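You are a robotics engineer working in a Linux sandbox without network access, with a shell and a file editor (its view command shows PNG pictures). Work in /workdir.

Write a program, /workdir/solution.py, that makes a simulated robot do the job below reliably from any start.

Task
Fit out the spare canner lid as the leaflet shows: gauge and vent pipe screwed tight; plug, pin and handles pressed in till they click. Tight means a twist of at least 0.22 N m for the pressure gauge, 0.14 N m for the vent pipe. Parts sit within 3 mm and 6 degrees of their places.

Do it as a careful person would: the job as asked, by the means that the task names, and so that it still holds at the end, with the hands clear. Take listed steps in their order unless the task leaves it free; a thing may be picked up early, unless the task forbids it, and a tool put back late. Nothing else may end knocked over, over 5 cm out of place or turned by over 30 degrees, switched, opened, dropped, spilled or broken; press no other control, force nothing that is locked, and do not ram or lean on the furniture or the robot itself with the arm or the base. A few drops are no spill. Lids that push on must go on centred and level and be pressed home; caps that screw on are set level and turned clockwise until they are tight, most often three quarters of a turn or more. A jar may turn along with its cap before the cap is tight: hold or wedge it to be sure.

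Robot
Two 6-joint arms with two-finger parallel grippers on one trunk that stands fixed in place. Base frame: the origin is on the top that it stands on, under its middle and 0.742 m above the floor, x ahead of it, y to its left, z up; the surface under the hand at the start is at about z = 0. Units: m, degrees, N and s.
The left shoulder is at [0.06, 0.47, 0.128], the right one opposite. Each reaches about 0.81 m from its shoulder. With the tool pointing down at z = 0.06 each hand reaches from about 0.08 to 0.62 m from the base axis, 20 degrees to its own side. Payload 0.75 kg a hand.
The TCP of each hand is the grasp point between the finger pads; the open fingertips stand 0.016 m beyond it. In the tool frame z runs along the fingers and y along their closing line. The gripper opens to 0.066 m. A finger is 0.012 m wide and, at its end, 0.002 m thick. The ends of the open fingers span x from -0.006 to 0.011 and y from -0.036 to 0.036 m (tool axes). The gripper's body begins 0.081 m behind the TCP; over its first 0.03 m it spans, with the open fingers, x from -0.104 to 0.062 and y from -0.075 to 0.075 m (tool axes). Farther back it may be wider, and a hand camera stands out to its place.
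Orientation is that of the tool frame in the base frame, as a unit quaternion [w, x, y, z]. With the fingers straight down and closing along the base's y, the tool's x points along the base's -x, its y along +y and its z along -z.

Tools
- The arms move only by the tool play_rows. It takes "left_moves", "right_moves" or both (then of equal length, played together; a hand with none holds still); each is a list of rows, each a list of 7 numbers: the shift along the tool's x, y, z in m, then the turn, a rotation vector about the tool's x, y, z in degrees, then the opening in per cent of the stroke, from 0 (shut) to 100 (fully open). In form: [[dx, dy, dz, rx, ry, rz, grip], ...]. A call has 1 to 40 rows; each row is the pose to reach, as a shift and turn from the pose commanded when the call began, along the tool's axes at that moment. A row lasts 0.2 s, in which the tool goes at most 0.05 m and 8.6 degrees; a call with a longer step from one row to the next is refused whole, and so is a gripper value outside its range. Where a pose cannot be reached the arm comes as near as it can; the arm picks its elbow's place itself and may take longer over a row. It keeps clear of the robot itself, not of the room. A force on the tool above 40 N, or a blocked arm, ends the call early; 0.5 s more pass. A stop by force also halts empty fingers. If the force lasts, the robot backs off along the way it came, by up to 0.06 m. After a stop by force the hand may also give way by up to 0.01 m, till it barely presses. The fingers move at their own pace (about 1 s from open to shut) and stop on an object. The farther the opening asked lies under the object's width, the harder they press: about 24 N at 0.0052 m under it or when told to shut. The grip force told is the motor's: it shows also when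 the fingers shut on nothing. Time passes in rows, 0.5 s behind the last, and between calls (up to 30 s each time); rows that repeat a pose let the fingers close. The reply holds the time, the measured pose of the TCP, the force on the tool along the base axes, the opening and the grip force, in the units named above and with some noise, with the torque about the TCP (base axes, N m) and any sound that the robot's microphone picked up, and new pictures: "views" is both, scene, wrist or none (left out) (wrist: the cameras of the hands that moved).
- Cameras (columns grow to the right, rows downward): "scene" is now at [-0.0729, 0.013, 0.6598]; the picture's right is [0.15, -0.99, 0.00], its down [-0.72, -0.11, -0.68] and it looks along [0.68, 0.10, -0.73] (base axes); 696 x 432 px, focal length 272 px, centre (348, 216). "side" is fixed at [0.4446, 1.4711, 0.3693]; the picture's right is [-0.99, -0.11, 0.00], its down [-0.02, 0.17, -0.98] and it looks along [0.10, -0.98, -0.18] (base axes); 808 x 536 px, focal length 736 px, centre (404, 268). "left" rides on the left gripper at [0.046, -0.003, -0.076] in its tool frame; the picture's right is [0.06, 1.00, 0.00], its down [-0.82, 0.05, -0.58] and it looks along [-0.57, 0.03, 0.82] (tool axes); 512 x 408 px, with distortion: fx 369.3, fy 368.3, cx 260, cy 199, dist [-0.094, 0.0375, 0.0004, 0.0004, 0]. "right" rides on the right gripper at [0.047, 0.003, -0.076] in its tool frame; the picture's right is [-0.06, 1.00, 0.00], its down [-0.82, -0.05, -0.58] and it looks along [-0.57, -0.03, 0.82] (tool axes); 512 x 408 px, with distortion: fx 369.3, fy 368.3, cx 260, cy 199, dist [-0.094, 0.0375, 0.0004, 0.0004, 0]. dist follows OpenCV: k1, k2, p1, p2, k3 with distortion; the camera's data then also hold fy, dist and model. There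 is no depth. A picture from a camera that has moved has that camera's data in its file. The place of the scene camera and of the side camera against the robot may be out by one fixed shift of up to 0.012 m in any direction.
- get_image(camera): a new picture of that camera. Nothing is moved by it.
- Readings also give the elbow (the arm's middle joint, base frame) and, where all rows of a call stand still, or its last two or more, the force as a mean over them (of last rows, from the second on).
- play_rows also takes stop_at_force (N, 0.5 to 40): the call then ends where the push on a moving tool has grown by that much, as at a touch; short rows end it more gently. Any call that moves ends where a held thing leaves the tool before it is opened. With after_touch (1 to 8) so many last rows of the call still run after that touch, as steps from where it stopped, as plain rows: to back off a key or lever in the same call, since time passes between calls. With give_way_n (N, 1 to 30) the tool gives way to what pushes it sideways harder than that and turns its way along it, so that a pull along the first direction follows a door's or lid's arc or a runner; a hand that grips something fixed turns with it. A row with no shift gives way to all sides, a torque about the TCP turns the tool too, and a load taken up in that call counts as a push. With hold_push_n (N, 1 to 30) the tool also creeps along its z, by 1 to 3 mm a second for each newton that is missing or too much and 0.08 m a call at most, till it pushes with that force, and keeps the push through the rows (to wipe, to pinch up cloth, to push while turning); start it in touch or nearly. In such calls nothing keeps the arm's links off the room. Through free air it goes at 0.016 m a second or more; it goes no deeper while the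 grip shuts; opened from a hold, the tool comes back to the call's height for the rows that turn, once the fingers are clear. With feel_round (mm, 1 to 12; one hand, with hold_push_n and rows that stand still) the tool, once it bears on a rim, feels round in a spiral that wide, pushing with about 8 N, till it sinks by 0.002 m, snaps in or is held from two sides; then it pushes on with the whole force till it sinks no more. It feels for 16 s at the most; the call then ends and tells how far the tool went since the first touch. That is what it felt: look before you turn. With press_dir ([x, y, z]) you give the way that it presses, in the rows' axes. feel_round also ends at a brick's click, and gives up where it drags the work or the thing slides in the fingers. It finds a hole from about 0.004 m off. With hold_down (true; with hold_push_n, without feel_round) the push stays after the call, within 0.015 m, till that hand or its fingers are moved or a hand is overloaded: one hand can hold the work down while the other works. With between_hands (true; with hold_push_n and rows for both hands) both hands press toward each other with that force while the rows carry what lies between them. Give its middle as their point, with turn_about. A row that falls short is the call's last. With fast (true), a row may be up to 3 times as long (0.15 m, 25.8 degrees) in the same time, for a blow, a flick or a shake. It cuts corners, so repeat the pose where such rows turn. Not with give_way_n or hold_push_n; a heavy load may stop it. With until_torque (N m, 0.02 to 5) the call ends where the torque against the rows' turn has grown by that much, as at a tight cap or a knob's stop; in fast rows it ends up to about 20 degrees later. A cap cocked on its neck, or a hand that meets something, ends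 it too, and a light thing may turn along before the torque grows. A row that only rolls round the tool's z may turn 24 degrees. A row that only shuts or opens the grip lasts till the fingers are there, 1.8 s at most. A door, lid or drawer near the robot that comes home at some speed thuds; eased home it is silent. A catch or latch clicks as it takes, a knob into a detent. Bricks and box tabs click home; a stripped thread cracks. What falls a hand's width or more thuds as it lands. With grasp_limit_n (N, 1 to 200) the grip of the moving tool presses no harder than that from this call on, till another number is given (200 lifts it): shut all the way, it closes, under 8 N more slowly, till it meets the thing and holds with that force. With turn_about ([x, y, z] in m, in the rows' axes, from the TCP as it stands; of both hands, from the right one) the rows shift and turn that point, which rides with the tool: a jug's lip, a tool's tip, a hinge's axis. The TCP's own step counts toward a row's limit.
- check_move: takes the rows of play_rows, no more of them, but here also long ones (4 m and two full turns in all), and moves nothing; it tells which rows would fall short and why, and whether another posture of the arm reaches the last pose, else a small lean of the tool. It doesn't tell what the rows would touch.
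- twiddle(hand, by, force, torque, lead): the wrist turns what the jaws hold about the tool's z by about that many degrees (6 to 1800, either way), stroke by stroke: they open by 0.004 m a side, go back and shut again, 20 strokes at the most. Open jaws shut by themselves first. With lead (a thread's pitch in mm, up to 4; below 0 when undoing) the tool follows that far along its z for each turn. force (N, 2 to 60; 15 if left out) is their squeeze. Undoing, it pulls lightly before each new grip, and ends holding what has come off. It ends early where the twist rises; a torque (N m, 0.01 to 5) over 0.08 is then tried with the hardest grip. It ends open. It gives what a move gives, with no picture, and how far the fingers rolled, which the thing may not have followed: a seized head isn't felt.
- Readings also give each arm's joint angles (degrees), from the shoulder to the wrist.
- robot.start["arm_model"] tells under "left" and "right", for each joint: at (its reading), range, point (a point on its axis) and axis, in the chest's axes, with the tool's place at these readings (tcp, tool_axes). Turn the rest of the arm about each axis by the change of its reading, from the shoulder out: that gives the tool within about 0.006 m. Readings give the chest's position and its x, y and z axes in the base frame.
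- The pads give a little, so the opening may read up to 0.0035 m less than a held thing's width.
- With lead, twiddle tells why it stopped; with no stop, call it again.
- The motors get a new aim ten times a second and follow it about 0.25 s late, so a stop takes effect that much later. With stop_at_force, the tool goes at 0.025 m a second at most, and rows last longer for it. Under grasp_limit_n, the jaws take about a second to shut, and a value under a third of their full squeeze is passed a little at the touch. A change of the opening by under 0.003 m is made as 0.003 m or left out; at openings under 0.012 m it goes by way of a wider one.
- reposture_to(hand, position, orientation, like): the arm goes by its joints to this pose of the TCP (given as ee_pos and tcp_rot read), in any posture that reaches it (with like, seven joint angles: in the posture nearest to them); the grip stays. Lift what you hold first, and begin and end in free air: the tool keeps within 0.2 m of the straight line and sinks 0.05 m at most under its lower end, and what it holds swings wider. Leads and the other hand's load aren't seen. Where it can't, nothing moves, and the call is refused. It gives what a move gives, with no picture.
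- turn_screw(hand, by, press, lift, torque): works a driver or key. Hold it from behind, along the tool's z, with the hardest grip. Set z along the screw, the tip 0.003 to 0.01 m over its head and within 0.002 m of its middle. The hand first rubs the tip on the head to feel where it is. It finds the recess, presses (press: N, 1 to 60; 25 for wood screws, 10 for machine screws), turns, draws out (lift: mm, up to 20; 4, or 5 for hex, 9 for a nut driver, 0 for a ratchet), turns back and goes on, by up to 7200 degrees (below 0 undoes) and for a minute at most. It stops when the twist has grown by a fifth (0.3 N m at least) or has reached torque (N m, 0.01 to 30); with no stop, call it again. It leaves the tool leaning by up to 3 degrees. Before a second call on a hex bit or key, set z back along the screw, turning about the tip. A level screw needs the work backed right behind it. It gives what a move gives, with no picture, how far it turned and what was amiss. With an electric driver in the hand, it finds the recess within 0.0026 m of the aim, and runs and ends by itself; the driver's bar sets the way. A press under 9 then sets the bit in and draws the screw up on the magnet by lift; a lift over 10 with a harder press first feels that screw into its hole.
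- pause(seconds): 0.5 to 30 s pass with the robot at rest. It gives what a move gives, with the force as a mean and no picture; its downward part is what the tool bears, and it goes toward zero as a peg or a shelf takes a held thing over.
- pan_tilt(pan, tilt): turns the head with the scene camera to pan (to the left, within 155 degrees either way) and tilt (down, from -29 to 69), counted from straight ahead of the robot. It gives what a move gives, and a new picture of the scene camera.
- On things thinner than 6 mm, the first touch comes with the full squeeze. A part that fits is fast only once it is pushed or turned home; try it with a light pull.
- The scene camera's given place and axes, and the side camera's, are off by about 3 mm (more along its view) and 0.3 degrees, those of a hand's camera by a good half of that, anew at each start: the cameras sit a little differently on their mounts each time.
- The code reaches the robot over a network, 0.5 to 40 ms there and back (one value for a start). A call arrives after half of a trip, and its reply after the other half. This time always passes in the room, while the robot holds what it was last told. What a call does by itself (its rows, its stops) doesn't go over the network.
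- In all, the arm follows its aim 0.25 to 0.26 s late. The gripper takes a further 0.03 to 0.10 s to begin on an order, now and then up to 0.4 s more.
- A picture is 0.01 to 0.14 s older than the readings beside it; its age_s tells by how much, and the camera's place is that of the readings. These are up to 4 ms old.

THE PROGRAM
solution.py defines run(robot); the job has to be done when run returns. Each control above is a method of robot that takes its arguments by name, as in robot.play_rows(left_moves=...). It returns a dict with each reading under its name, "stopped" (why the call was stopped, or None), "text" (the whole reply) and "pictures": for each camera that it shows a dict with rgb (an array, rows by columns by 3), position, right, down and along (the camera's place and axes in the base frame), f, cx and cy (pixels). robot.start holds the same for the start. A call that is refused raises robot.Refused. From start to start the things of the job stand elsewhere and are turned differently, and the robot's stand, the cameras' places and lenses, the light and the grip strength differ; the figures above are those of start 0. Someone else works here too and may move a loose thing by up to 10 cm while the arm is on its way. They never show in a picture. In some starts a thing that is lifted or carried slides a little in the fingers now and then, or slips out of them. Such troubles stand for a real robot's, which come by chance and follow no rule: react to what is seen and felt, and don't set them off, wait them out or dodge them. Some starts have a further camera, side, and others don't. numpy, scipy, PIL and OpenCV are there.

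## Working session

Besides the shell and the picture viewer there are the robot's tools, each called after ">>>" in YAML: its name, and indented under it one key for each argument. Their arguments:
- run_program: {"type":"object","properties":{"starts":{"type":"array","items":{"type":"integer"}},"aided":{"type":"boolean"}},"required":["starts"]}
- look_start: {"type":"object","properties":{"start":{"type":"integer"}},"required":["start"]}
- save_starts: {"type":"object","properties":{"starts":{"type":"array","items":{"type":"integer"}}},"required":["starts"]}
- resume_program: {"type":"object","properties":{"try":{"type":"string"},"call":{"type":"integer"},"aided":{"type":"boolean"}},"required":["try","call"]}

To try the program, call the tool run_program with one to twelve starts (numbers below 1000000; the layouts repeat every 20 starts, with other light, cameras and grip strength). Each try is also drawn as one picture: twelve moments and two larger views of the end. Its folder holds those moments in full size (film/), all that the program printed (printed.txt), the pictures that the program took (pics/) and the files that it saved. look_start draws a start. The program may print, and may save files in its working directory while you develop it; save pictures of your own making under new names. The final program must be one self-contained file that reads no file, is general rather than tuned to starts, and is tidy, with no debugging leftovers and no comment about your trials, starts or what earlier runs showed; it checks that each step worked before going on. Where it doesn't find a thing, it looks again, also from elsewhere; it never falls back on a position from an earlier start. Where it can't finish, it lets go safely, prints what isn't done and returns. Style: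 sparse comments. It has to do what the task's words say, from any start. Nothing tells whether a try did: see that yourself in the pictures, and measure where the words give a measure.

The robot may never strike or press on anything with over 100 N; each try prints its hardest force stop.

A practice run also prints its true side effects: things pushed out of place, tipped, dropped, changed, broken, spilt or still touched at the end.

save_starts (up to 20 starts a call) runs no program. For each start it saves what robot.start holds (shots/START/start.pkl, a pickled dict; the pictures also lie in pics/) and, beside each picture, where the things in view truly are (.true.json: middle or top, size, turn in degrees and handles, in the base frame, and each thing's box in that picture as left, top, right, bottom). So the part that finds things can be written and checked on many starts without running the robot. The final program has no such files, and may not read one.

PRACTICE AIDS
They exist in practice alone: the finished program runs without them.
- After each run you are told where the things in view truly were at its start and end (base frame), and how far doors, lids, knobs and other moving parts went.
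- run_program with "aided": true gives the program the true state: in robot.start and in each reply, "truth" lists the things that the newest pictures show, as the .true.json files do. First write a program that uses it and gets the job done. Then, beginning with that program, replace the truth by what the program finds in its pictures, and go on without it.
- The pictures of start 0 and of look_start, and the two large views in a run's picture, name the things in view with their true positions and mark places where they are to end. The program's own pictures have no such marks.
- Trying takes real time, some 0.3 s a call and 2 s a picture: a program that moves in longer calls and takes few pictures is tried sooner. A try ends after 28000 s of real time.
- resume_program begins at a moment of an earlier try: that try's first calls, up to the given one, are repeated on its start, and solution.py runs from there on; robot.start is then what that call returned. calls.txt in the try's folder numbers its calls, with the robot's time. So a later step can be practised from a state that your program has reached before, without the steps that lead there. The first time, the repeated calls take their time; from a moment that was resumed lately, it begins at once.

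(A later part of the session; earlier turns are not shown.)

```bash
cd /workdir && wc -l src/*.py dev/*.py && cat src/a_math.py src/b_shapes.py
```

```text
    87 src/a_math.py
   192 src/b_shapes.py
   227 src/c_vision.py
   249 src/d_arm.py
   204 src/e_plan.py
   149 src/f_job.py
    54 dev/ba.py
    34 dev/c1.py
    48 dev/c3.py
    28 dev/c4.py
    21 dev/c5.py
    28 dev/c6.py
    15 dev/c7.py
  1166 dev/core.py
    16 dev/crop.py
    54 dev/dims.py
    31 dev/dims2.py
    11 dev/f1.py
    21 dev/f2.py
    49 dev/fg.py
    91 dev/g.py
    30 dev/k1.py
    24 dev/k2.py
    73 dev/kin.py
    42 dev/lib0.py
    58 dev/logger.py
    11 dev/m1.py
     5 dev/m2.py
    15 dev/mont.py
    26 dev/off.py
     4 dev/q.py
    11 dev/q2.py
    10 dev/q3.py
    44 dev/t1.py
    13 dev/t10.py
    12 dev/t11.py
    16 dev/t12.py
    13 dev/t13.py
    21 dev/t14.py
    14 dev/t2.py
     8 dev/t3.py
    19 dev/t4.py
    18 dev/t5.py
     9 dev/t6.py
    12 dev/t7.py
    11 dev/t8.py
     8 dev/t9.py
     7 dev/tr.py
     4 dev/v1.py
    12 dev/v2.py
     8 dev/v3.py
    14 dev/v4.py
     7 dev/v5.py
    33 dev/x.py
  3387 total
"""Fit out the spare canner lid: washer, gauge, vent pipe, weight, rings, plug, pin, handles.

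All poses are 4 x 4 matrices in the lid's frame (origin on the table under the lid's middle).
Both arms are calibrated against the lid with their own cameras; parts are found by fitting
edge models to the pictures.
"""
import itertools

import cv2
import numpy as np
from scipy.spatial.transform import Rotation

X, Y, Z = np.eye(3)
MM = 0.001
rad, deg, norm = np.radians, np.degrees, np.linalg.norm


def rot(v):
    return cv2.Rodrigues(np.asarray(v, float))[0]


def rotvec(R):
    return Rotation.from_matrix(R).as_rotvec()


def pose(R=None, p=(0, 0, 0)):
    T = np.eye(4)
    if R is not None:
        T[:3, :3] = R
    T[:3, 3] = p
    return T


def shift(p):
    return pose(None, p)


def spin(axis, degrees):
    return pose(rot(axis * rad(degrees)))


def inv(T):
    return pose(T[:3, :3].T, -T[:3, :3].T @ T[:3, 3])


def apply(T, points):
    return np.asarray(points) @ T[:3, :3].T + T[:3, 3]


def apply_all(poses, points):
    return points @ poses[:, :3, :3].transpose(0, 2, 1) + poses[:, None, :3, 3]


def twist(x):
    return pose(rot(x[3:]), x[:3])


def untwist(T):
    return np.r_[T[:3, 3], rotvec(T[:3, :3])]


def unit(v):
    return v / np.maximum(norm(v, axis=-1, keepdims=True), 1e-12)


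def angle(a, b):
    return deg(np.arccos(np.clip(unit(a) @ unit(b), -1, 1)))


def turn_onto(a, b):
    return rot(unit(np.cross(a, b) + 1e-9 * np.roll(a, 1)) * rad(angle(a, b)))


def between(A, B, t):
    R = A[:3, :3] @ rot(t * rotvec(A[:3, :3].T @ B[:3, :3]))
    return pose(R, A[:3, 3] + t * (B - A)[:3, 3])


def spread(mm, degrees):
    """Information matrix of a pose known to so many mm and degrees (one value or three each)."""
    return np.diag(np.r_[np.ones(3) * mm * MM, np.ones(3) * rad(degrees)] ** -2.0)


class Trouble(Exception):
    """A step that did not work out."""


# ---------------------------------------------------------------- shapes

class Solid:
    """A box, or a cylinder along its own z that may have a bore; edges may be rounded off."""

    def __init__(self, T, half, cylinder, bore=0.0, fillet=0.0, drawn=(0, 1, 2)):
        self.T, self.back, self.half = T, inv(T), np.array(half, float)
        self.cylinder, self.bore, self.fillet, self.drawn = cylinder, bore, fillet, drawn

    def moved(self, T):
        return Solid(T @ self.T, self.half, self.cylinder, self.bore, self.fillet, self.drawn)

    def edges(self, eye, step):
        """Points and tangents of the sharp edges, and of the contours that the eye sees."""
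        h, eye, found = self.half, apply(self.back, eye), []

        def add(points, tangents, first, second, fillet):
            tangents = np.broadcast_to(tangents, points.shape)
            if fillet:
                out = unit(np.cross(tangents, eye - points))
                a, b = (out * first).sum(1), (out * second).sum(1)
                points = points + fillet * (out * np.sign(a + b)[:, None] - first - second)
                points, tangents = points[a * b > 0], tangents[a * b > 0]
            found.append((points, tangents))

        def line(centre, axis):
            n = max(1, round(2 * h[axis] / step))
            return centre + np.outer((np.arange(n) + 0.5) / n * 2 - 1, np.eye(3)[axis] * (h - self.fillet))

        if self.cylinder:
            for r in filter(None, (h[0], self.bore)):
                n = max(8, round(2 * np.pi * r / step))
                a = (np.arange(n) + 0.5) * 2 * np.pi / n
                out = np.c_[np.cos(a), np.sin(a), np.zeros(n)]
                for end in (-Z, Z):
                    add(r * out + end * h, out[:, [1, 0, 2]] * [-1, 1, 0], out, end, self.fillet * (r == h[0]))
            if norm(eye[:2]) > h[0]:
                for a in np.arctan2(eye[1], eye[0]) + np.arccos(h[0] / norm(eye[:2])) * np.array([-1, 1]):
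                    add(line(h * [np.cos(a), np.sin(a), 0], 2), Z, X, Y, 0)
        else:
            for axis, u, v in itertools.product(self.drawn, (-1, 1), (-1, 1)):
                along, first, second = np.roll(np.diag([1.0, u, v]), axis, 1)
                add(line((first + second) * h, axis), along, first, second, self.fillet)
        points, tangents = map(np.vstack, zip(*found))
        return apply(self.T, points), tangents @ self.T[:3, :3].T

    def crossing(self, points, eye):
        """Where the line from each point (0) to the eye (1) enters the solid, and if it does."""
        skin = 0.15 * MM + 0.3 * self.fillet
        p, h = apply(self.back, points), self.half - skin
        d = apply(self.back, eye) - p + 1e-12

        def in_circle(r):
            a, b = (d[:, :2] ** 2).sum(1), (p[:, :2] * d[:, :2]).sum(1)
            root = np.sqrt(np.maximum(b * b - a * ((p[:, :2] ** 2).sum(1) - r * r), 0))
            return (-b - root) / a, (-b + root) / a

        lo, hi = (-h * np.sign(d) - p) / d, (h * np.sign(d) - p) / d
        if self.cylinder:
            lo[:, :2], hi[:, :2] = (t[:, None] for t in in_circle(h[0]))
        lo, hi = lo.max(1), hi.min(1)
        if self.bore:
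            start, end = in_circle(self.bore + skin)
            hi = np.where((start < hi) & (hi < end), start, hi)
        return hi, lo < hi

    def distance(self, points):
        p = np.abs(apply(self.back, points))
        if self.cylinder:
            d = np.stack([np.hypot(p[..., 0], p[..., 1]), p[..., 2]], -1) - self.half[1:]
        else:
            d = p - self.half
        return norm(np.maximum(d, 0), axis=-1) + np.minimum(d.max(-1), 0)


def disc(r, z0, z1, x=0, y=0, bore=0, fillet=0, drawn=(2,)):
    half = np.array([r, r, (z1 - z0) / 2]) * MM
    return Solid(shift(np.array([x, y, (z0 + z1) / 2]) * MM), half, True, bore * MM, fillet * MM, drawn)


def block(hx, hy, z0, z1, x=0, y=0, fillet=0, drawn=(0, 1, 2)):
    half = np.array([hx, hy, (z1 - z0) / 2]) * MM
    return Solid(shift(np.array([x, y, (z0 + z1) / 2]) * MM), half, False, 0, fillet * MM, drawn)


def placed(shape, T):
    return [solid.moved(T) for solid in shape]


def covered(shape, points, eye):
    hidden = np.zeros(len(points), bool)
    for solid in shape:
        at, hit = solid.crossing(points, eye)
        hidden |= hit & (at > 0)
    return hidden


def outline(shape, eye, step):
    """The edges of a shape that the eye sees: points, tangents, and which lie on its silhouette."""
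    points, tangents = map(np.vstack, zip(*(s.edges(eye, step) for s in shape if s.drawn)))
    hidden, inner = np.zeros((2, len(points)), bool)
    for solid in shape:
        at, hit = solid.crossing(points, eye)
        hidden |= hit & (at > 0)
        inner |= hit
    return points[~hidden], tangents[~hidden], ~inner[~hidden]


def hull(shape, step):
    """Points along all edges and round sides of a shape."""
    sharp = [Solid(s.T, s.half, s.cylinder) for s in shape]
    return np.vstack([s.edges(apply(s.T, rot(Z * a) @ X), step)[0] for s in sharp for a in (0, 1.05, 2.1)[:1 + 2 * s.cylinder]])


def clearance(points, margins, shape):
    """How far the points stay clear of the table and of a shape, beyond their margins."""
    least = (points[..., 2] - margins).min()
    low, high = points.reshape(-1, 3).min(0), points.reshape(-1, 3).max(0)
    for solid in shape:
        centre, extent = solid.T[:3, 3], np.abs(solid.T[:3, :3]) @ solid.half
        if norm(np.maximum(np.maximum(low - centre, centre - high) - extent, 0)) - np.max(margins) < least:
            least = min(least, (solid.distance(points) - margins).min())
    return least


LID = [disc(135, 12, 26), disc(14, 53, 56.4), disc(4.2, 56.4, 71),
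       disc(13, 53, 55.3, y=72), disc(3, 55.3, 65.5, y=72),
       disc(12, 53, 61.6, y=-72, bore=5.4), disc(9, 53, 61.6, x=-72, bore=3.9)]
for sign in (1, -1):
    LID += [block(29, 28, 21, 28.2, y=148 * sign), block(19.6, 2.7, 28.2, 40.2, y=160.4 * sign)]
LID += [disc(132 - 6.5 * k, 13, 31 + 5.45 * k, drawn=()) for k in range(5)]
BOARD = [block(160, 360, 0, 12, x=10)]
HOLDERS = [block(30, 3, 12, 20, x=25, y=y + aside) for y in (235, 320) for aside in (-12.5, 12.5)]
HOLDERS += [disc(11, 12, 20, 30, -230), disc(10, 12, 20, 30, -310), disc(4.2, 12, 22, 100, -230),
            disc(9, 12, 20, 100, -310), disc(4.2, 20, 32, 100, -310), disc(3.2, 12, 20, 110, 235)]


# ---------------------------------------------------------------- parts

class Kind:
    """A sort of part. Its origin is the middle of its underside, and z points up once it is fitted."""

    def __init__(self, name, shape, grips, rests, entry, turns=None, finish='rest', torque=0.0, drop=0.0):
        self.name, self.shape, self.finish, self.torque = name, shape, finish, torque
        self.entry, self.drop, self.round = entry * MM, drop * MM, turns is None
        self.hull = hull(shape, 5 * MM)
        self.middle = Z * self.hull[:, 2].max() / 2
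        self.radius = norm(self.hull - self.middle, axis=1).max()
        self.grips = [(shift(np.multiply(at, MM)) @ turn, width * MM) for at, turn, width in grips]
        self.rests = [shift(-Z * (self.hull @ T[2, :3]).min()) @ T for T in rests]
        k = np.arange(220) + 0.5
        self.turns = [T[:3, :3] for T in turns or (
            spin(Z, 137.5 * i) @ spin(Y, deg(np.arccos(1 - i / 110))) for i in k)]


def turnings(yaws, pitches, rolls, first=(np.eye(4),)):
    return [spin(Z, a) @ spin(Y, b) @ spin(X, c) @ T for a in yaws for b in pitches for c in rolls for T in first]


LEVEL, ON_SIDE, ON_END = np.eye(4), spin(X, 90), spin(Y, 90)
WASHER = Kind('washer', [disc(13.5, 0, 4, bore=5.5)], [((0, 0, 2), LEVEL, 27)], [LEVEL], 14.6, drop=2.5)
RING = Kind('ring', [disc(22.5, 0, 7, bore=14)], [((0, 0, 3.5), LEVEL, 45)], [LEVEL], 46, drop=1)
VENT = Kind('vent pipe', [disc(13.5, 0, 13.2, bore=4), disc(13.5, 11.8, 14.5, fillet=1.3), disc(3.9, 13, 40, fillet=1.2)],
            [((0, 0, 8), LEVEL, 27)], [LEVEL], 10.2, finish='screw', torque=0.14)
WEIGHT = Kind('weight', [disc(21, 0, 4.1, bore=7.3), disc(12.9, 4.1, 27.6, fillet=1.2),
                         disc(8, 25.6, 39, fillet=1), disc(10.7, 36.1, 50.2, fillet=3.2)],
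              [((0, 0, 17), LEVEL, 26)], [LEVEL, spin(Y, 101)], 26)
PLUG = Kind('plug', [disc(5.3, 0, 10, fillet=2.5), disc(11, 7.2, 19, fillet=1.7)],
            [((0, 0, 14), LEVEL, 22)], [LEVEL, ON_END], 7.2, finish='press')
PIN = Kind('pin', [disc(4, 0, 11, fillet=3), disc(7.45, 7.3, 25.2, fillet=1.9)],
           [((0, 0, 17), LEVEL, 15)], [ON_END], 7.3, finish='press')
HANDLE = Kind('handle', [block(45, 15, 0, 13.7), block(45, 15, 13.7, 22, fillet=3)],
              [((x, 0, 11), turn, width) for x in (0, -25, 25) for turn, width in ((LEVEL, 30), (ON_SIDE, 22))],
              [LEVEL, ON_END, spin(Y, -90)], 12, finish='press',
              turns=turnings(range(0, 180, 10), (-26, -13, 0, 13, 26), (-16, 0, 16), (LEVEL, ON_SIDE))
              + turnings(range(0, 180, 12), [90], [0]))
GAUGE = Kind('gauge', [block(10, 5.77, 0, 14.1, drawn=(1, 2)).moved(spin(Z, a)) for a in (0, 60, 120)]
             + [disc(5.9, 14.1, 23.2), disc(27.9, -11.2, 11.2, fillet=1.8).moved(shift(Z * 50 * MM) @ ON_SIDE)],
             [((0, 0, 50), spin(Z, 90), 56), ((0, 0, 58), LEVEL, 22.4)], [ON_SIDE], 10.6,
             finish='screw', torque=0.22,
             turns=turnings(range(0, 360, 12), (-14, 0, 14), (76, 90, 104)) + turnings(range(0, 180, 12), [0], [0]))


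class Part:
    def __init__(self, kind, side, x, y, z):
        self.kind, self.side, self.seat = kind, side, shift(np.array([x, y, z]) * MM)
        self.T, self.done = None, False

    def solids(self):
        return [] if self.T is None else placed(self.kind.shape, self.T)
```

```bash
cd /workdir && cat src/c_vision.py
```

```text
# ---------------------------------------------------------------- pictures

FINGER = np.array([[-22.9, 6.0, -44.4], [-1.1, -0.1, 15.2], [8.9, 0.15, 16.4], [16.9, 21.3, -27.1]]) * MM


class View:
    """One picture of a hand's camera; its pose follows the arm's current calibration."""

    def __init__(self, arm, picture):
        self.arm, self.q, self.gap, self.rgb = arm, arm.q.copy(), arm.gap, picture['rgb']
        self.focal = np.array([picture['f'], picture.get('fy', picture['f'])])
        self.centre = np.array([picture['cx'], picture['cy']])
        self.dist = picture.get('dist', np.zeros(5))
        self.size = np.array(self.rgb.shape[1::-1])
        self.smooth = cv2.GaussianBlur(self.rgb.astype(np.float32), (0, 0), 0.7)
        self.mean = cv2.GaussianBlur(self.smooth, (0, 0), 2.5) + 14
        self.free = self.past_fingers()
        self.maps = {}

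    @property
    def T(self):
        return self.arm.camera(self.q)

    def project(self, points):
        k1, k2, p1, p2, _ = self.dist
        n = points[..., :2] / np.maximum(points[..., 2:], MM)
        x, y, r2 = n[..., :1], n[..., 1:], (n * n).sum(-1, keepdims=True)
        skew = np.concatenate([2 * p1 * x * y + p2 * (r2 + 2 * x * x),
                               2 * p2 * x * y + p1 * (r2 + 2 * y * y)], -1)
        return (n * (1 + k1 * r2 + k2 * r2 * r2) + skew) * self.focal + self.centre

    def pixels(self, points):
        return self.project(apply(inv(self.T), points))

    def lookup(self, table, uv):
        u, v = np.moveaxis(np.clip(np.rint(uv), 0, self.size - 1).astype(int), -1, 0)
        return table[..., v, u]

    def finger(self, sign, mount):
        """Corners of a finger's outline in the camera's frame."""
        return apply(inv(mount), (FINGER + Y * self.gap / 2) * [1, sign, 1])

    def past_fingers(self):
        mask = np.ones(self.rgb.shape[:2], np.uint8)
        for sign in (1, -1):
            corners = self.finger(sign, self.arm.mount)
            edge = np.vstack([np.linspace(a, b, 12) for a, b in zip(corners, corners[1:])])
            edge = self.project(edge[np.abs(edge[:, 0] / edge[:, 2]) < 0.85])
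            far = self.centre[0] + sign * 600
            hull = np.vstack([[(far, 900), (edge[0, 0], 900)], edge, [(far, edge[-1, 1] - 25)]])
            cv2.fillPoly(mask, [np.rint(hull).astype(np.int32)], 0)
        mask[0] = mask[-1] = mask[:, 0] = mask[:, -1] = 0
        return cv2.erode(mask, np.ones((7, 7), np.uint8)) > 0

    def profile(self, image, uv, normals, steps):
        grid = uv[:, None] + normals[:, None] * steps[:, None]
        return cv2.remap(image, grid.astype(np.float32), None, cv2.INTER_LINEAR, borderMode=cv2.BORDER_REPLICATE)

    def mount_from_fingers(self):
        """How the camera sits against the fingers: normal equations for a twist of its mount."""
        def marks(x):
            points, tangents = [], []
            for sign in (1, -1):
                corners = self.finger(sign, twist(x) @ self.arm.nominal_mount)
                for a, b, n in zip(corners, corners[1:], (24, 7, 24)):
                    points.append(np.linspace(a, b, n)[1:-1])
                    tangents.append(np.tile((b - a) * sign, (n - 2, 1)))
            points, tangents = np.vstack(points), np.vstack(tangents)
            uv = self.project(points)
            return uv, unit(self.project(points + tangents * 1e-3) - uv)[:, ::-1] * [1, -1]

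        x = np.zeros(6)
        for reach in (30, 20, 10, 5, 3, 3):
            (uv, normals), s = marks(x), np.arange(-reach, reach + 0.1, 0.5)
            rise = np.maximum(np.diff(self.profile(self.smooth.mean(2), uv, normals, s)), 0)
            s = s[1:] - 0.25
            share = rise ** 2 * (np.abs(s - s[rise.argmax(1), None]) < 1.6)
            offset = (share * s).sum(1) / (share.sum(1) + 1e-9)
            weight = (rise.max(1) > 5) & (uv > 4).all(1) & (uv < self.size - 5).all(1)
            weight = weight / (1 + (offset / (0.3 * reach)) ** 2)
            J = np.array([((marks(x + step)[0] - uv) * normals).sum(1) for step in np.eye(6) * 1e-5]).T / 1e-5
            info = J.T @ (J * weight[:, None])
            pull = J.T @ (weight * offset) + info @ x
            x = np.linalg.solve(info + spread(2, 0.3), pull)
        return info, pull

    def sample(self, shape, T, spacing, others=()):
        """Edge points of a shape at T with their pixels, image normals and silhouette flags."""
        M = inv(self.T) @ T
        eye = inv(M)[:3, 3]
        points, tangents, outer = outline(shape, eye, spacing * norm(eye) / self.focal[0])
        uv = self.project(apply(M, points))
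        along = unit(self.project(apply(M, points + tangents * 1e-4)) - uv)
        seen = self.lookup(self.free, uv) & ~covered(others, apply(T, points), self.T[:3, 3])
        return points, uv, along[:, ::-1] * [1, -1], outer, seen

    @staticmethod
    def contrast(change, mean):
        """Colour change against the local colour; a change of hue counts more than one of shade."""
        size = norm(mean, axis=-1, keepdims=True)
        shade = (change * mean).sum(-1, keepdims=True) / size ** 2 * mean
        return (shade + 2.5 * (change - shade)) / size

    def nearest_edges(self, uv, normals, reach):
        """Offset to the likeliest edge along each normal, and how clear that edge is."""
        s = np.arange(-reach - 1, reach + 1.01, 0.5)
        along = normals[:, ::-1] * [1, -1]
        colours = sum(self.profile(self.smooth, uv + k * along, normals, s) for k in (-1.5, 0, 1.5)) / 3
        change, s = colours[:, 2:] - colours[:, :-2], s[1:-1]
        size = norm(change, axis=2)
        e = norm(self.contrast(change, self.profile(self.mean, uv, normals, s)), axis=2)
        peak = (size[:, 1:-1] >= size[:, :-2]) & (size[:, 1:-1] > size[:, 2:])
        liking = peak * (e / (e + 0.06) * np.exp(-(s / reach) ** 2))[:, 1:-1]
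        i, k = np.arange(len(uv)), liking.argmax(1) + 1
        a, b, c = size[i, k - 1], size[i, k], size[i, k + 1]
        offset = s[k] + 0.5 * np.clip(0.5 * (a - c) / np.minimum(a - 2 * b + c, -1e-9), -0.5, 0.5)
        return offset, peak[i, k - 1] * e[i, k] ** 2 / (e[i, k] ** 2 + 0.04 ** 2)

    def responses(self, slack):
        """For eight directions: how much of an edge facing that way lies within slack pixels."""
        if slack not in self.maps:
            image = cv2.GaussianBlur(self.smooth, (0, 0), 0.7)
            gx, gy = (self.contrast(cv2.Sobel(image, -1, *d) / 8, self.mean) for d in ((1, 0), (0, 1)))
            xx, yy, xy = (gx * gx).sum(2), (gy * gy).sum(2), (gx * gy).sum(2)
            kernel = cv2.getStructuringElement(cv2.MORPH_ELLIPSE, (2 * slack + 1,) * 2)
            maps = []
            for a in np.arange(8) * np.pi / 8:
                e = (np.cos(a) ** 2 * xx + np.sin(2 * a) * xy + np.sin(a) ** 2 * yy).astype(np.float32)
                e = self.free * e / (e + 6 * (xx + yy - e) + 0.025 ** 2)
                maps.append(cv2.GaussianBlur(cv2.dilate(e, kernel), (0, 0), 0.3 + 0.6 * slack))
            self.maps[slack] = np.where(self.free, maps, 0.25).astype(np.float32)
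        return self.maps[slack]

    def score(self, uv, normals, slack):
        bins = np.rint(np.arctan2(normals[:, 1], normals[:, 0]) * 8 / np.pi).astype(int) % 8
        u, v = np.moveaxis(np.clip(np.rint(uv), 0, self.size - 1).astype(int), -1, 0)
        return self.responses(slack)[bins, v, u]


class Fit:
    """The pose of a shape that best matches the edges in some views, starting from a guess."""

    def __init__(self, shape, T, views, prior, reaches=(6, 4, 3, 2, 2), others=(), slop=0.0, spacing=3):
        guess, drift = T, np.zeros((len(views), 2))
        for reach in reaches:
            self.info, pull, found = np.zeros((6, 6)), np.zeros(6), []
            marks = []
            for view, d in zip(views, drift):
                points, uv, normals, outer, seen = view.sample(shape, T, spacing, others)
                if seen.sum() < 8:
                    found.append(None)
                    continue
                points, uv, normals, outer = points[seen], uv[seen], normals[seen], outer[seen]
                offset, clear = view.nearest_edges(uv + d, normals, reach)
                weight = np.where(outer, 1, 0.6)
                marks.append((weight * clear * np.exp(-(offset / 1.2) ** 2), weight))
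                weight = weight * clear / (1 + (offset / (0.35 * reach)) ** 2)
                M = inv(view.T) @ T
                J = np.array([((view.project(apply(M @ twist(step), points)) - uv) * normals).sum(1)
                              for step in np.eye(6) * 1e-5]).T / 1e-5
                J = np.c_[J, normals]
                H, g = J.T @ (J * weight[:, None]), J.T @ (weight * (offset + normals @ d))
                K = np.linalg.inv(H[6:, 6:] + np.eye(2) / (slop + 1e-3) ** 2)
                self.info += H[:6, :6] - H[:6, 6:] @ K @ H[6:, :6]
                pull += g[:6] - H[:6, 6:] @ K @ g[6:]
                found.append((K, H[6:, :6], g[6:]))
            x = np.linalg.solve(self.info + prior, pull + prior @ untwist(inv(T) @ guess))
            T = T @ twist(x)
            for k, terms in enumerate(found):
                if terms:
                    drift[k] = terms[0] @ (terms[2] - terms[1] @ x)
        self.T = T
        self.count = sum(len(w) for _, w in marks)
        self.quality = sum(m.sum() for m, _ in marks) / (sum(w.sum() for _, w in marks) + 5)


def peaks(scores, places, apart, count):
    """Indices of the best scores whose places lie apart from each other."""
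    scores, best = scores.astype(float), []
    while len(best) < count and np.isfinite(scores.max()):
        best.append(scores.argmax())
        scores[(np.abs(places - places[best[-1]]) < apart).all(1)] = -np.inf
    return best


def locate(shape, view, reach, turn, others=()):
    """Fit a shape that stands within reach (m) and turn (degrees) of where the view expects it."""
    points, _, normals, _, seen = view.sample(shape, np.eye(4), 8, others)
    if reach < 0.05:
        points, normals = points[seen], normals[seen]
    step = 4.5 * norm(view.T[:3, 3]) / view.focal[0]
    across = np.arange(-(reach // step), reach // step + 1) * step
    offsets = np.array(list(itertools.product(across, across, [0])))
    back = inv(view.T)
    guesses, scores = [], []
    for yaw, rise in itertools.product(np.arange(-turn, turn + 0.1, 3), (-0.01, 0, 0.01)):
        T = shift(Z * rise) @ spin(Z, yaw)
        uv = view.project(apply(back, apply(T, points) + offsets[:, None]))
        scores.append(view.score(uv, normals, 3).mean(1))
        guesses.append(np.c_[offsets + Z * rise, np.zeros((len(offsets), 2)), np.full(len(offsets), rad(yaw))])
    scores, guesses = np.concatenate(scores), np.vstack(guesses)
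    fits = [Fit(shape, twist(guesses[k]), [view], spread(10, 4), (10, 8, 6, 4, 3, 2, 2), others, spacing=4)
            for k in peaks(scores, guesses, [1.5 * step, 1.5 * step, 1, 1, 1, 0.07], 4)]
    return max(fits, key=lambda fit: fit.quality)


def search(kind, views, centre, reach, keep=6):
    """Likely poses of a part whose middle is within reach (x, y, z) of a point."""
    pixel = min(norm(view.T[:3, 3] - centre) / view.focal[0] for view in views)
    slack = int(np.clip(0.06 * kind.radius / pixel, 2, 6))
    across = [np.arange(-(r // step), r // step + 1) * step for r, step in zip(reach, [1.5 * slack * pixel] * 3)]
    places = centre + np.stack(np.meshgrid(*across, indexing='ij'), -1).reshape(-1, 3)
    poses = np.array([pose(R, centre - R @ kind.middle) for R in kind.turns])
    low = np.array([(kind.hull @ T[2, :3]).min() + T[2, 3] - centre[2] for T in poses])
    scores = -1.0 * (places[:, 2] + low[:, None] < -5 * MM)
    for view in views:
        cells, index = np.unique(np.rint((view.pixels(places) - view.pixels(centre)) / slack), axis=0,
                                 return_inverse=True)
        for T, score in zip(poses, scores):
            _, uv, normals, outer, _ = view.sample(kind.shape, T, 2.5 * slack)
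            weight = np.where(outer, 1, 0.6)
            score += (view.score(uv + slack * cells[:, None], normals, slack) @ weight / (weight.sum() + 5))[index.ravel()]
        best = np.argsort(-scores.max(1))[:max(40, len(poses) // 2)]
        poses, scores = poses[best], scores[best]
    return [shift(places[score.argmax()] - centre) @ T for T, score in zip(poses[:keep], scores)]
```

```bash
cd /workdir && cat src/d_arm.py
```

```text
# ---------------------------------------------------------------- arms

LINKS = np.array([[0, 0, 0], [0, 0, 0], [0.0595, 0, 0.3], [0, 0, 0.2], [0, 0, 0.1], [0, 0, 0.1997]])
AXES = np.array([Z, Y, Y, Z, Y, Z])
LOW, HIGH = rad([-175, -104, 2, -175, -105, -175]), rad([175, 70, 178, 175, 126, 175])
MASSES = [(1, (0.02, 0, 0.2), 0.8), (2, (0, 0, 0.1), 0.35), (3, (0, 0, 0.05), 0.4),
          (4, (0, 0, 0.05), 0.12), (5, (-0.005, 0, -0.115), 0.6)]
SAG = rad([0, 0.155, 0.11, 0.6, 0.5, 0])
DEAD_BAND = rad([0.22, 0.57, 0.42, 0.17, 0.12, 0.33])
STIFFNESS = np.array([43, 265, 227, 10.4, 37, 10.4])
STROKE, ROLL = 0.066, np.eye(6)[5]


def frames(q):
    """The frame after each joint, from the shoulder; the last one is the tool's."""
    links = (pose(rot(axis * value), link) for link, axis, value in zip(LINKS, AXES, q))
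    return list(itertools.accumulate(links, np.matmul))


def jacobian(q, point=(0, 0, 0)):
    chain = frames(q)
    tip = apply(chain[-1], point)
    axes = np.array([T[:3, :3] @ axis for T, axis in zip(chain, AXES)])
    return np.c_[np.cross(axes, tip - np.array(chain)[:, :3, 3]), axes].T


def sag(q):
    chain = frames(q)
    torque = [sum(np.cross(apply(chain[i], at) - chain[j][:3, 3], -9.8 * kg * Z)
                  for i, at, kg in MASSES if i >= j) @ chain[j][:3, :3] @ AXES[j] for j in range(6)]
    return SAG * torque


def joints_for(T, flipped=False):
    wrist = T[:3, 3] - LINKS[5, 2] * T[:3, 2]
    upper, fore, far = norm(LINKS[2]), LINKS[3, 2] + LINKS[4, 2], norm(wrist)
    if not 0.1 < far < upper + fore:
        return None
    bend = np.arctan2(LINKS[2, 0], LINKS[2, 2])
    waist = np.arctan2(wrist[1], wrist[0])
    shoulder = (np.arctan2(np.hypot(*wrist[:2]), wrist[2]) - bend
                - np.arccos((upper ** 2 + far ** 2 - fore ** 2) / (2 * upper * far)))
    elbow = np.arccos((far ** 2 - upper ** 2 - fore ** 2) / (2 * upper * fore)) + bend
    M, s = (rot(Z * waist) @ rot(Y * (shoulder + elbow))).T @ T[:3, :3], -1 if flipped else 1
    return np.array([waist, shoulder, elbow, np.arctan2(s * M[1, 2], s * M[0, 2]),
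                     s * np.arccos(np.clip(M[2, 2], -1, 1)), np.arctan2(s * M[2, 1], -s * M[2, 0])])


def facing(yaw=0.0, pitch=0.0):
    """Fingers down and the camera looking toward yaw; pitch swings the fingers that way."""
    return spin(Z, yaw) @ spin(Y, 180 - pitch)


class Arm:
    """One arm: its readings, its calibration against the lid, and moves that allow for friction."""

    def __init__(self, robot, side):
        self.robot, self.side, self.sign = robot, side, 1 if side == 'left' else -1
        start = robot.start
        self.shoulder = shift(np.add(start['chest position'], start['arm_model'][side]['point'][1]))
        self.read(start)
        picture = start['pictures'][side]
        self.nominal_mount = pose(inv(frames(self.q)[-1])[:3, :3] @ self.camera_axes(picture),
                                  (0.0464, -0.0028 * self.sign, -0.0761))
        self.home = shift((-0.3, 0, 0)) @ self.shoulder
        self.sightings, self.finger_info, self.finger_pull = [], np.zeros((6, 6)), np.zeros(6)
        self.adopt(np.zeros(18))
        self.opening, self.trim = STROKE, np.zeros(6)
        self.lose_aim()

    @staticmethod
    def camera_axes(picture):
        axes = np.array([picture['right'], picture['down'], picture['along']]).T
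        return Rotation.from_matrix(axes).as_matrix()

    def read(self, reply):
        self.reply, side = reply, self.side
        R = Rotation.from_quat(np.roll(reply[side + '_tcp_rot'], -1)).as_matrix()
        if side in reply.get('pictures', {}) and hasattr(self, 'nominal_mount'):
            R = self.camera_axes(reply['pictures'][side]) @ self.nominal_mount[:3, :3].T
        told = rad(np.delete(reply[side + '_joint angles'], 2)) * np.where(AXES[:, 2], -self.sign, 1)
        q = joints_for(inv(self.shoulder) @ pose(R, reply[side + '_ee_pos']), told[4] < 0)
        self.q = told if q is None or np.abs(q - told).max() > rad(3) else q
        self.gap = reply[side + '_finger_gap']
        self.force = np.array(reply[side + '_contact_force'])
        self.torque = -R[:, 2] @ reply[side + '_wrist_torque']

    def adopt(self, errors):
        self.errors = errors
        self.base, self.offset = self.home @ twist(errors[:6]), errors[6:12]
        self.mount = twist(errors[12:]) @ self.nominal_mount

    def tool(self, q=None):
        return self.base @ frames((self.q if q is None else q) + self.offset)[-1]

    def camera(self, q):
        return self.tool(q) @ self.mount

    def joints(self, T, margin=4):
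        q = joints_for(inv(self.base) @ T)
        if q is None:
            return None
        q = q - self.offset
        inside = (q > LOW + rad(margin)).all() and (q < HIGH - rad(margin)).all()
        return q if inside and q[2] > rad(24 + margin) and q[4] > rad(8 + margin) else None

    def calibrate(self, view, fit):
        """Add a sighting of the lid; refit stand, joint offsets and camera mount to all of them."""
        seen = inv(view.T) @ fit.T
        doubt = 4 * np.linalg.inv(fit.info + spread(30, 10)) + np.linalg.inv(spread(0.4, 0.15))
        self.sightings.append((view.q, seen, np.linalg.cholesky(np.linalg.inv(doubt)).T))
        prior = np.r_[np.diag(spread((100, 100, 2.5), (0.2, 0.2, 10))), rad([0.5, 1, 1, 2.5, 2.5, 2.5]) ** -2,
                      np.diag(spread(2, 0.2))]
        prior = np.diag(prior)
        prior[12:, 12:] += self.finger_info
        centre = np.linalg.solve(prior, np.r_[np.zeros(12), self.finger_pull])

        def misfit(errors):
            self.adopt(errors)
            return np.concatenate([W @ untwist(inv(self.camera(q) @ M)) for q, M, W in self.sightings])

        x = self.errors
        for _ in range(4):
            r = misfit(x)
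            J = np.array([misfit(x + step) - r for step in np.eye(18) * 1e-6]).T / 1e-6
            weight = np.repeat(1 / (1 + (r.reshape(-1, 6) ** 2).sum(1) / 30), 6) if _ > 1 else np.ones(len(r))
            x = x - np.linalg.solve(J.T @ (J * weight[:, None]) + prior, J.T @ (weight * r) + prior @ (x - centre))
        self.adopt(x)

    def play(self, aims, **options):
        """Send joint aims as rows; returns why the call stopped early, if it did."""
        steps, aim = [], self.aim
        for goal in aims:
            step = untwist(inv(frames(aim)[-1]) @ frames(goal)[-1])
            n = 1 + int(max(norm(step[:3]) / 0.035, norm(step[3:]) / rad(7.5), np.abs(goal - aim).max() / rad(9)))
            steps += list(np.linspace(aim, goal, n + 1)[1:])
            aim = goal
        for k in range(0, len(steps), 40):
            back = inv(frames(self.aim)[-1])
            rows = [[*step[:3], *deg(step[3:]), 100 * self.opening / STROKE]
                    for step in (untwist(back @ frames(aim)[-1]) for aim in steps[k:k + 40])]
            self.read(self.robot.play_rows(**{self.side + '_moves': np.array(rows).tolist()}, **options))
            self.aim = steps[k:k + 40][-1]
            if 'out of reach' in self.reply['text'] and np.abs(self.q - self.aim).max() > rad(5):
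                self.lose_aim()
                raise Trouble('the arm fell short')
            if self.reply['stopped']:
                self.lose_aim()
                return self.reply['stopped']
        return None

    def lose_aim(self):
        self.wind, self.goal = np.zeros(6), self.q
        self.aim = self.q - sag(self.q) + self.trim

    def anchor(self):
        """In free air: take up where the joints have come to rest against their aim."""
        ideal = self.q - sag(self.q) + self.wind
        self.goal, self.trim = self.q, np.clip(self.aim - ideal, -rad(0.6), rad(0.6))
        self.aim = ideal + self.trim

    def follow(self, path, touching=False, push=0.0):
        """Move through joint positions, leading each joint by its sag and its friction."""
        if not touching:
            self.anchor()
        fading, aims = 0.5 ** (min(1, np.abs(path[-1] - self.goal).max()) / len(path)), []
        for q in path:
            self.wind = np.clip(self.wind + 4 * (q - self.goal), -DEAD_BAND, DEAD_BAND)
            self.goal, self.trim = q, self.trim * fading
            aims.append(q - sag(q) + self.wind + self.trim + push)
        return self.play(aims + aims[-1:])

    def relax(self):
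        """Stop pressing on whatever the hand touches."""
        self.wind, self.goal = np.zeros(6), self.q
        self.play(np.linspace(self.aim, self.q - sag(self.q) + self.trim, 4)[1:])

    def swing(self, *stops):
        """Move by the joints through some positions, easing in and out."""
        stops = np.array([self.q, *stops])
        way = np.r_[0, np.cumsum(np.abs(np.diff(stops, axis=0) * [1, 1, 1, 0.7, 0.7, 0.5]).max(1) + 1e-9)]
        n = int(way[-1] / rad(3)) + 2
        ease = way[-1] * (1 - np.cos(np.pi * np.arange(1, n + 1) / n)) / 2
        return self.follow(np.array([np.interp(ease, way, joint) for joint in stops.T]).T)

    def slide(self, T, step=0.012, touching=False):
        """Move the tool along a straight line."""
        start = self.tool(self.goal if touching else self.q)
        change = untwist(inv(start) @ T)
        n = int(max(norm(change[:3]) / step, norm(change[3:]) / rad(4))) + 1
        path = [self.joints(between(start, T, k / n), margin=0) for k in range(1, n + 1)]
        if any(q is None for q in path) or np.abs(np.diff([self.q] + path, axis=0)).max() > 1:
            raise Trouble('out of reach')
        return self.follow(path, touching)

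    def settle(self, T, point=(0, 0, 0), within=(0.4, 0.4, 1.0), tilt=1.0, tries=14):
        """Nudge the joints until the tool's point is within so many mm of where T has it."""
        tolerance = np.r_[np.multiply(within, MM), rad([tilt] * 3)]
        for _ in range(tries):
            now = self.tool()
            error = np.r_[apply(T, point) - apply(now, point), rotvec(T[:3, :3] @ now[:3, :3].T)] / tolerance
            self.anchor()
            if norm(error[:2]) < 1 and np.abs(error[2:]).max() < 1:
                return True
            J = np.kron(np.eye(2), self.base[:3, :3]) @ jacobian(self.q + self.offset, point) / tolerance[:, None]
            grain = rad([0.08, 0.2, 0.15, 0.3, 0.25, 0.5])
            options = []
            for used in map(np.array, itertools.product((False, True), repeat=6)):
                dq = np.zeros(6)
                A = J[:, used]
                dq[used] = np.linalg.solve(A.T @ A + np.diag(0.02 / grain[used] ** 2), A.T @ error)
                noise = 0.2 * (np.array([0.1, 0.15, 0.15, 0.1, 0.1, 0.1]) * rad(1) * norm(J, axis=0))[used] ** 2
                options.append((norm(J @ dq - error) ** 2 + noise.sum() + 9 * (not used.any()), dq))
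            dq = np.clip(min(options, key=lambda option: option[0])[1], -0.03, 0.03)
            wind = np.where(dq == 0, 0.7 * self.wind, np.clip(self.wind + 12 * dq, -0.8 * DEAD_BAND, 0.8 * DEAD_BAND))
            wind = np.where(dq * self.wind > 0, np.sign(dq) * np.maximum(np.abs(wind), np.abs(self.wind)), wind)
            change, self.wind = 0.8 * dq + wind - self.wind, wind
            if self.play([self.aim + change * t for t in (0.6, 1)]):
                break
        return False

    def roll(self, to, step=7, **options):
        """Turn the last joint alone, to so many degrees."""
        way = rad(to) - self.aim[5]
        n = int(abs(way) / rad(step)) + 1
        self.wind[5] = np.sign(way) * DEAD_BAND[5]
        return self.play([self.aim + ROLL * way * min(k / n, 1) for k in range(1, n + 2)], **options)

    def push(self, force, **options):
        """Creep straight down until the tool bears with this force."""
        down = -frames(self.aim)[-1][2, :3]
        self.play([self.aim] * 3, hold_push_n=force, press_dir=down.tolist(), **options)
        self.lose_aim()

    def look(self):
        self.play([self.aim], views='wrist')
        return View(self, self.reply['pictures'][self.side])

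    def fingers(self, opening, force=200, rows=1):
        self.opening = float(np.clip(opening, 0, STROKE))
        self.play([self.aim] * rows, grasp_limit_n=force)

    def aimed_at(self, point, yaw, pitch, distance):
        """The tool pose from which the camera has a point in the clear part of its picture."""
        T = facing(yaw, pitch)
        camera = T @ self.mount
        return shift(point - unit(camera[:3, 2] - 0.12 * camera[:3, 1]) * distance - camera[:3, 3]) @ T
```

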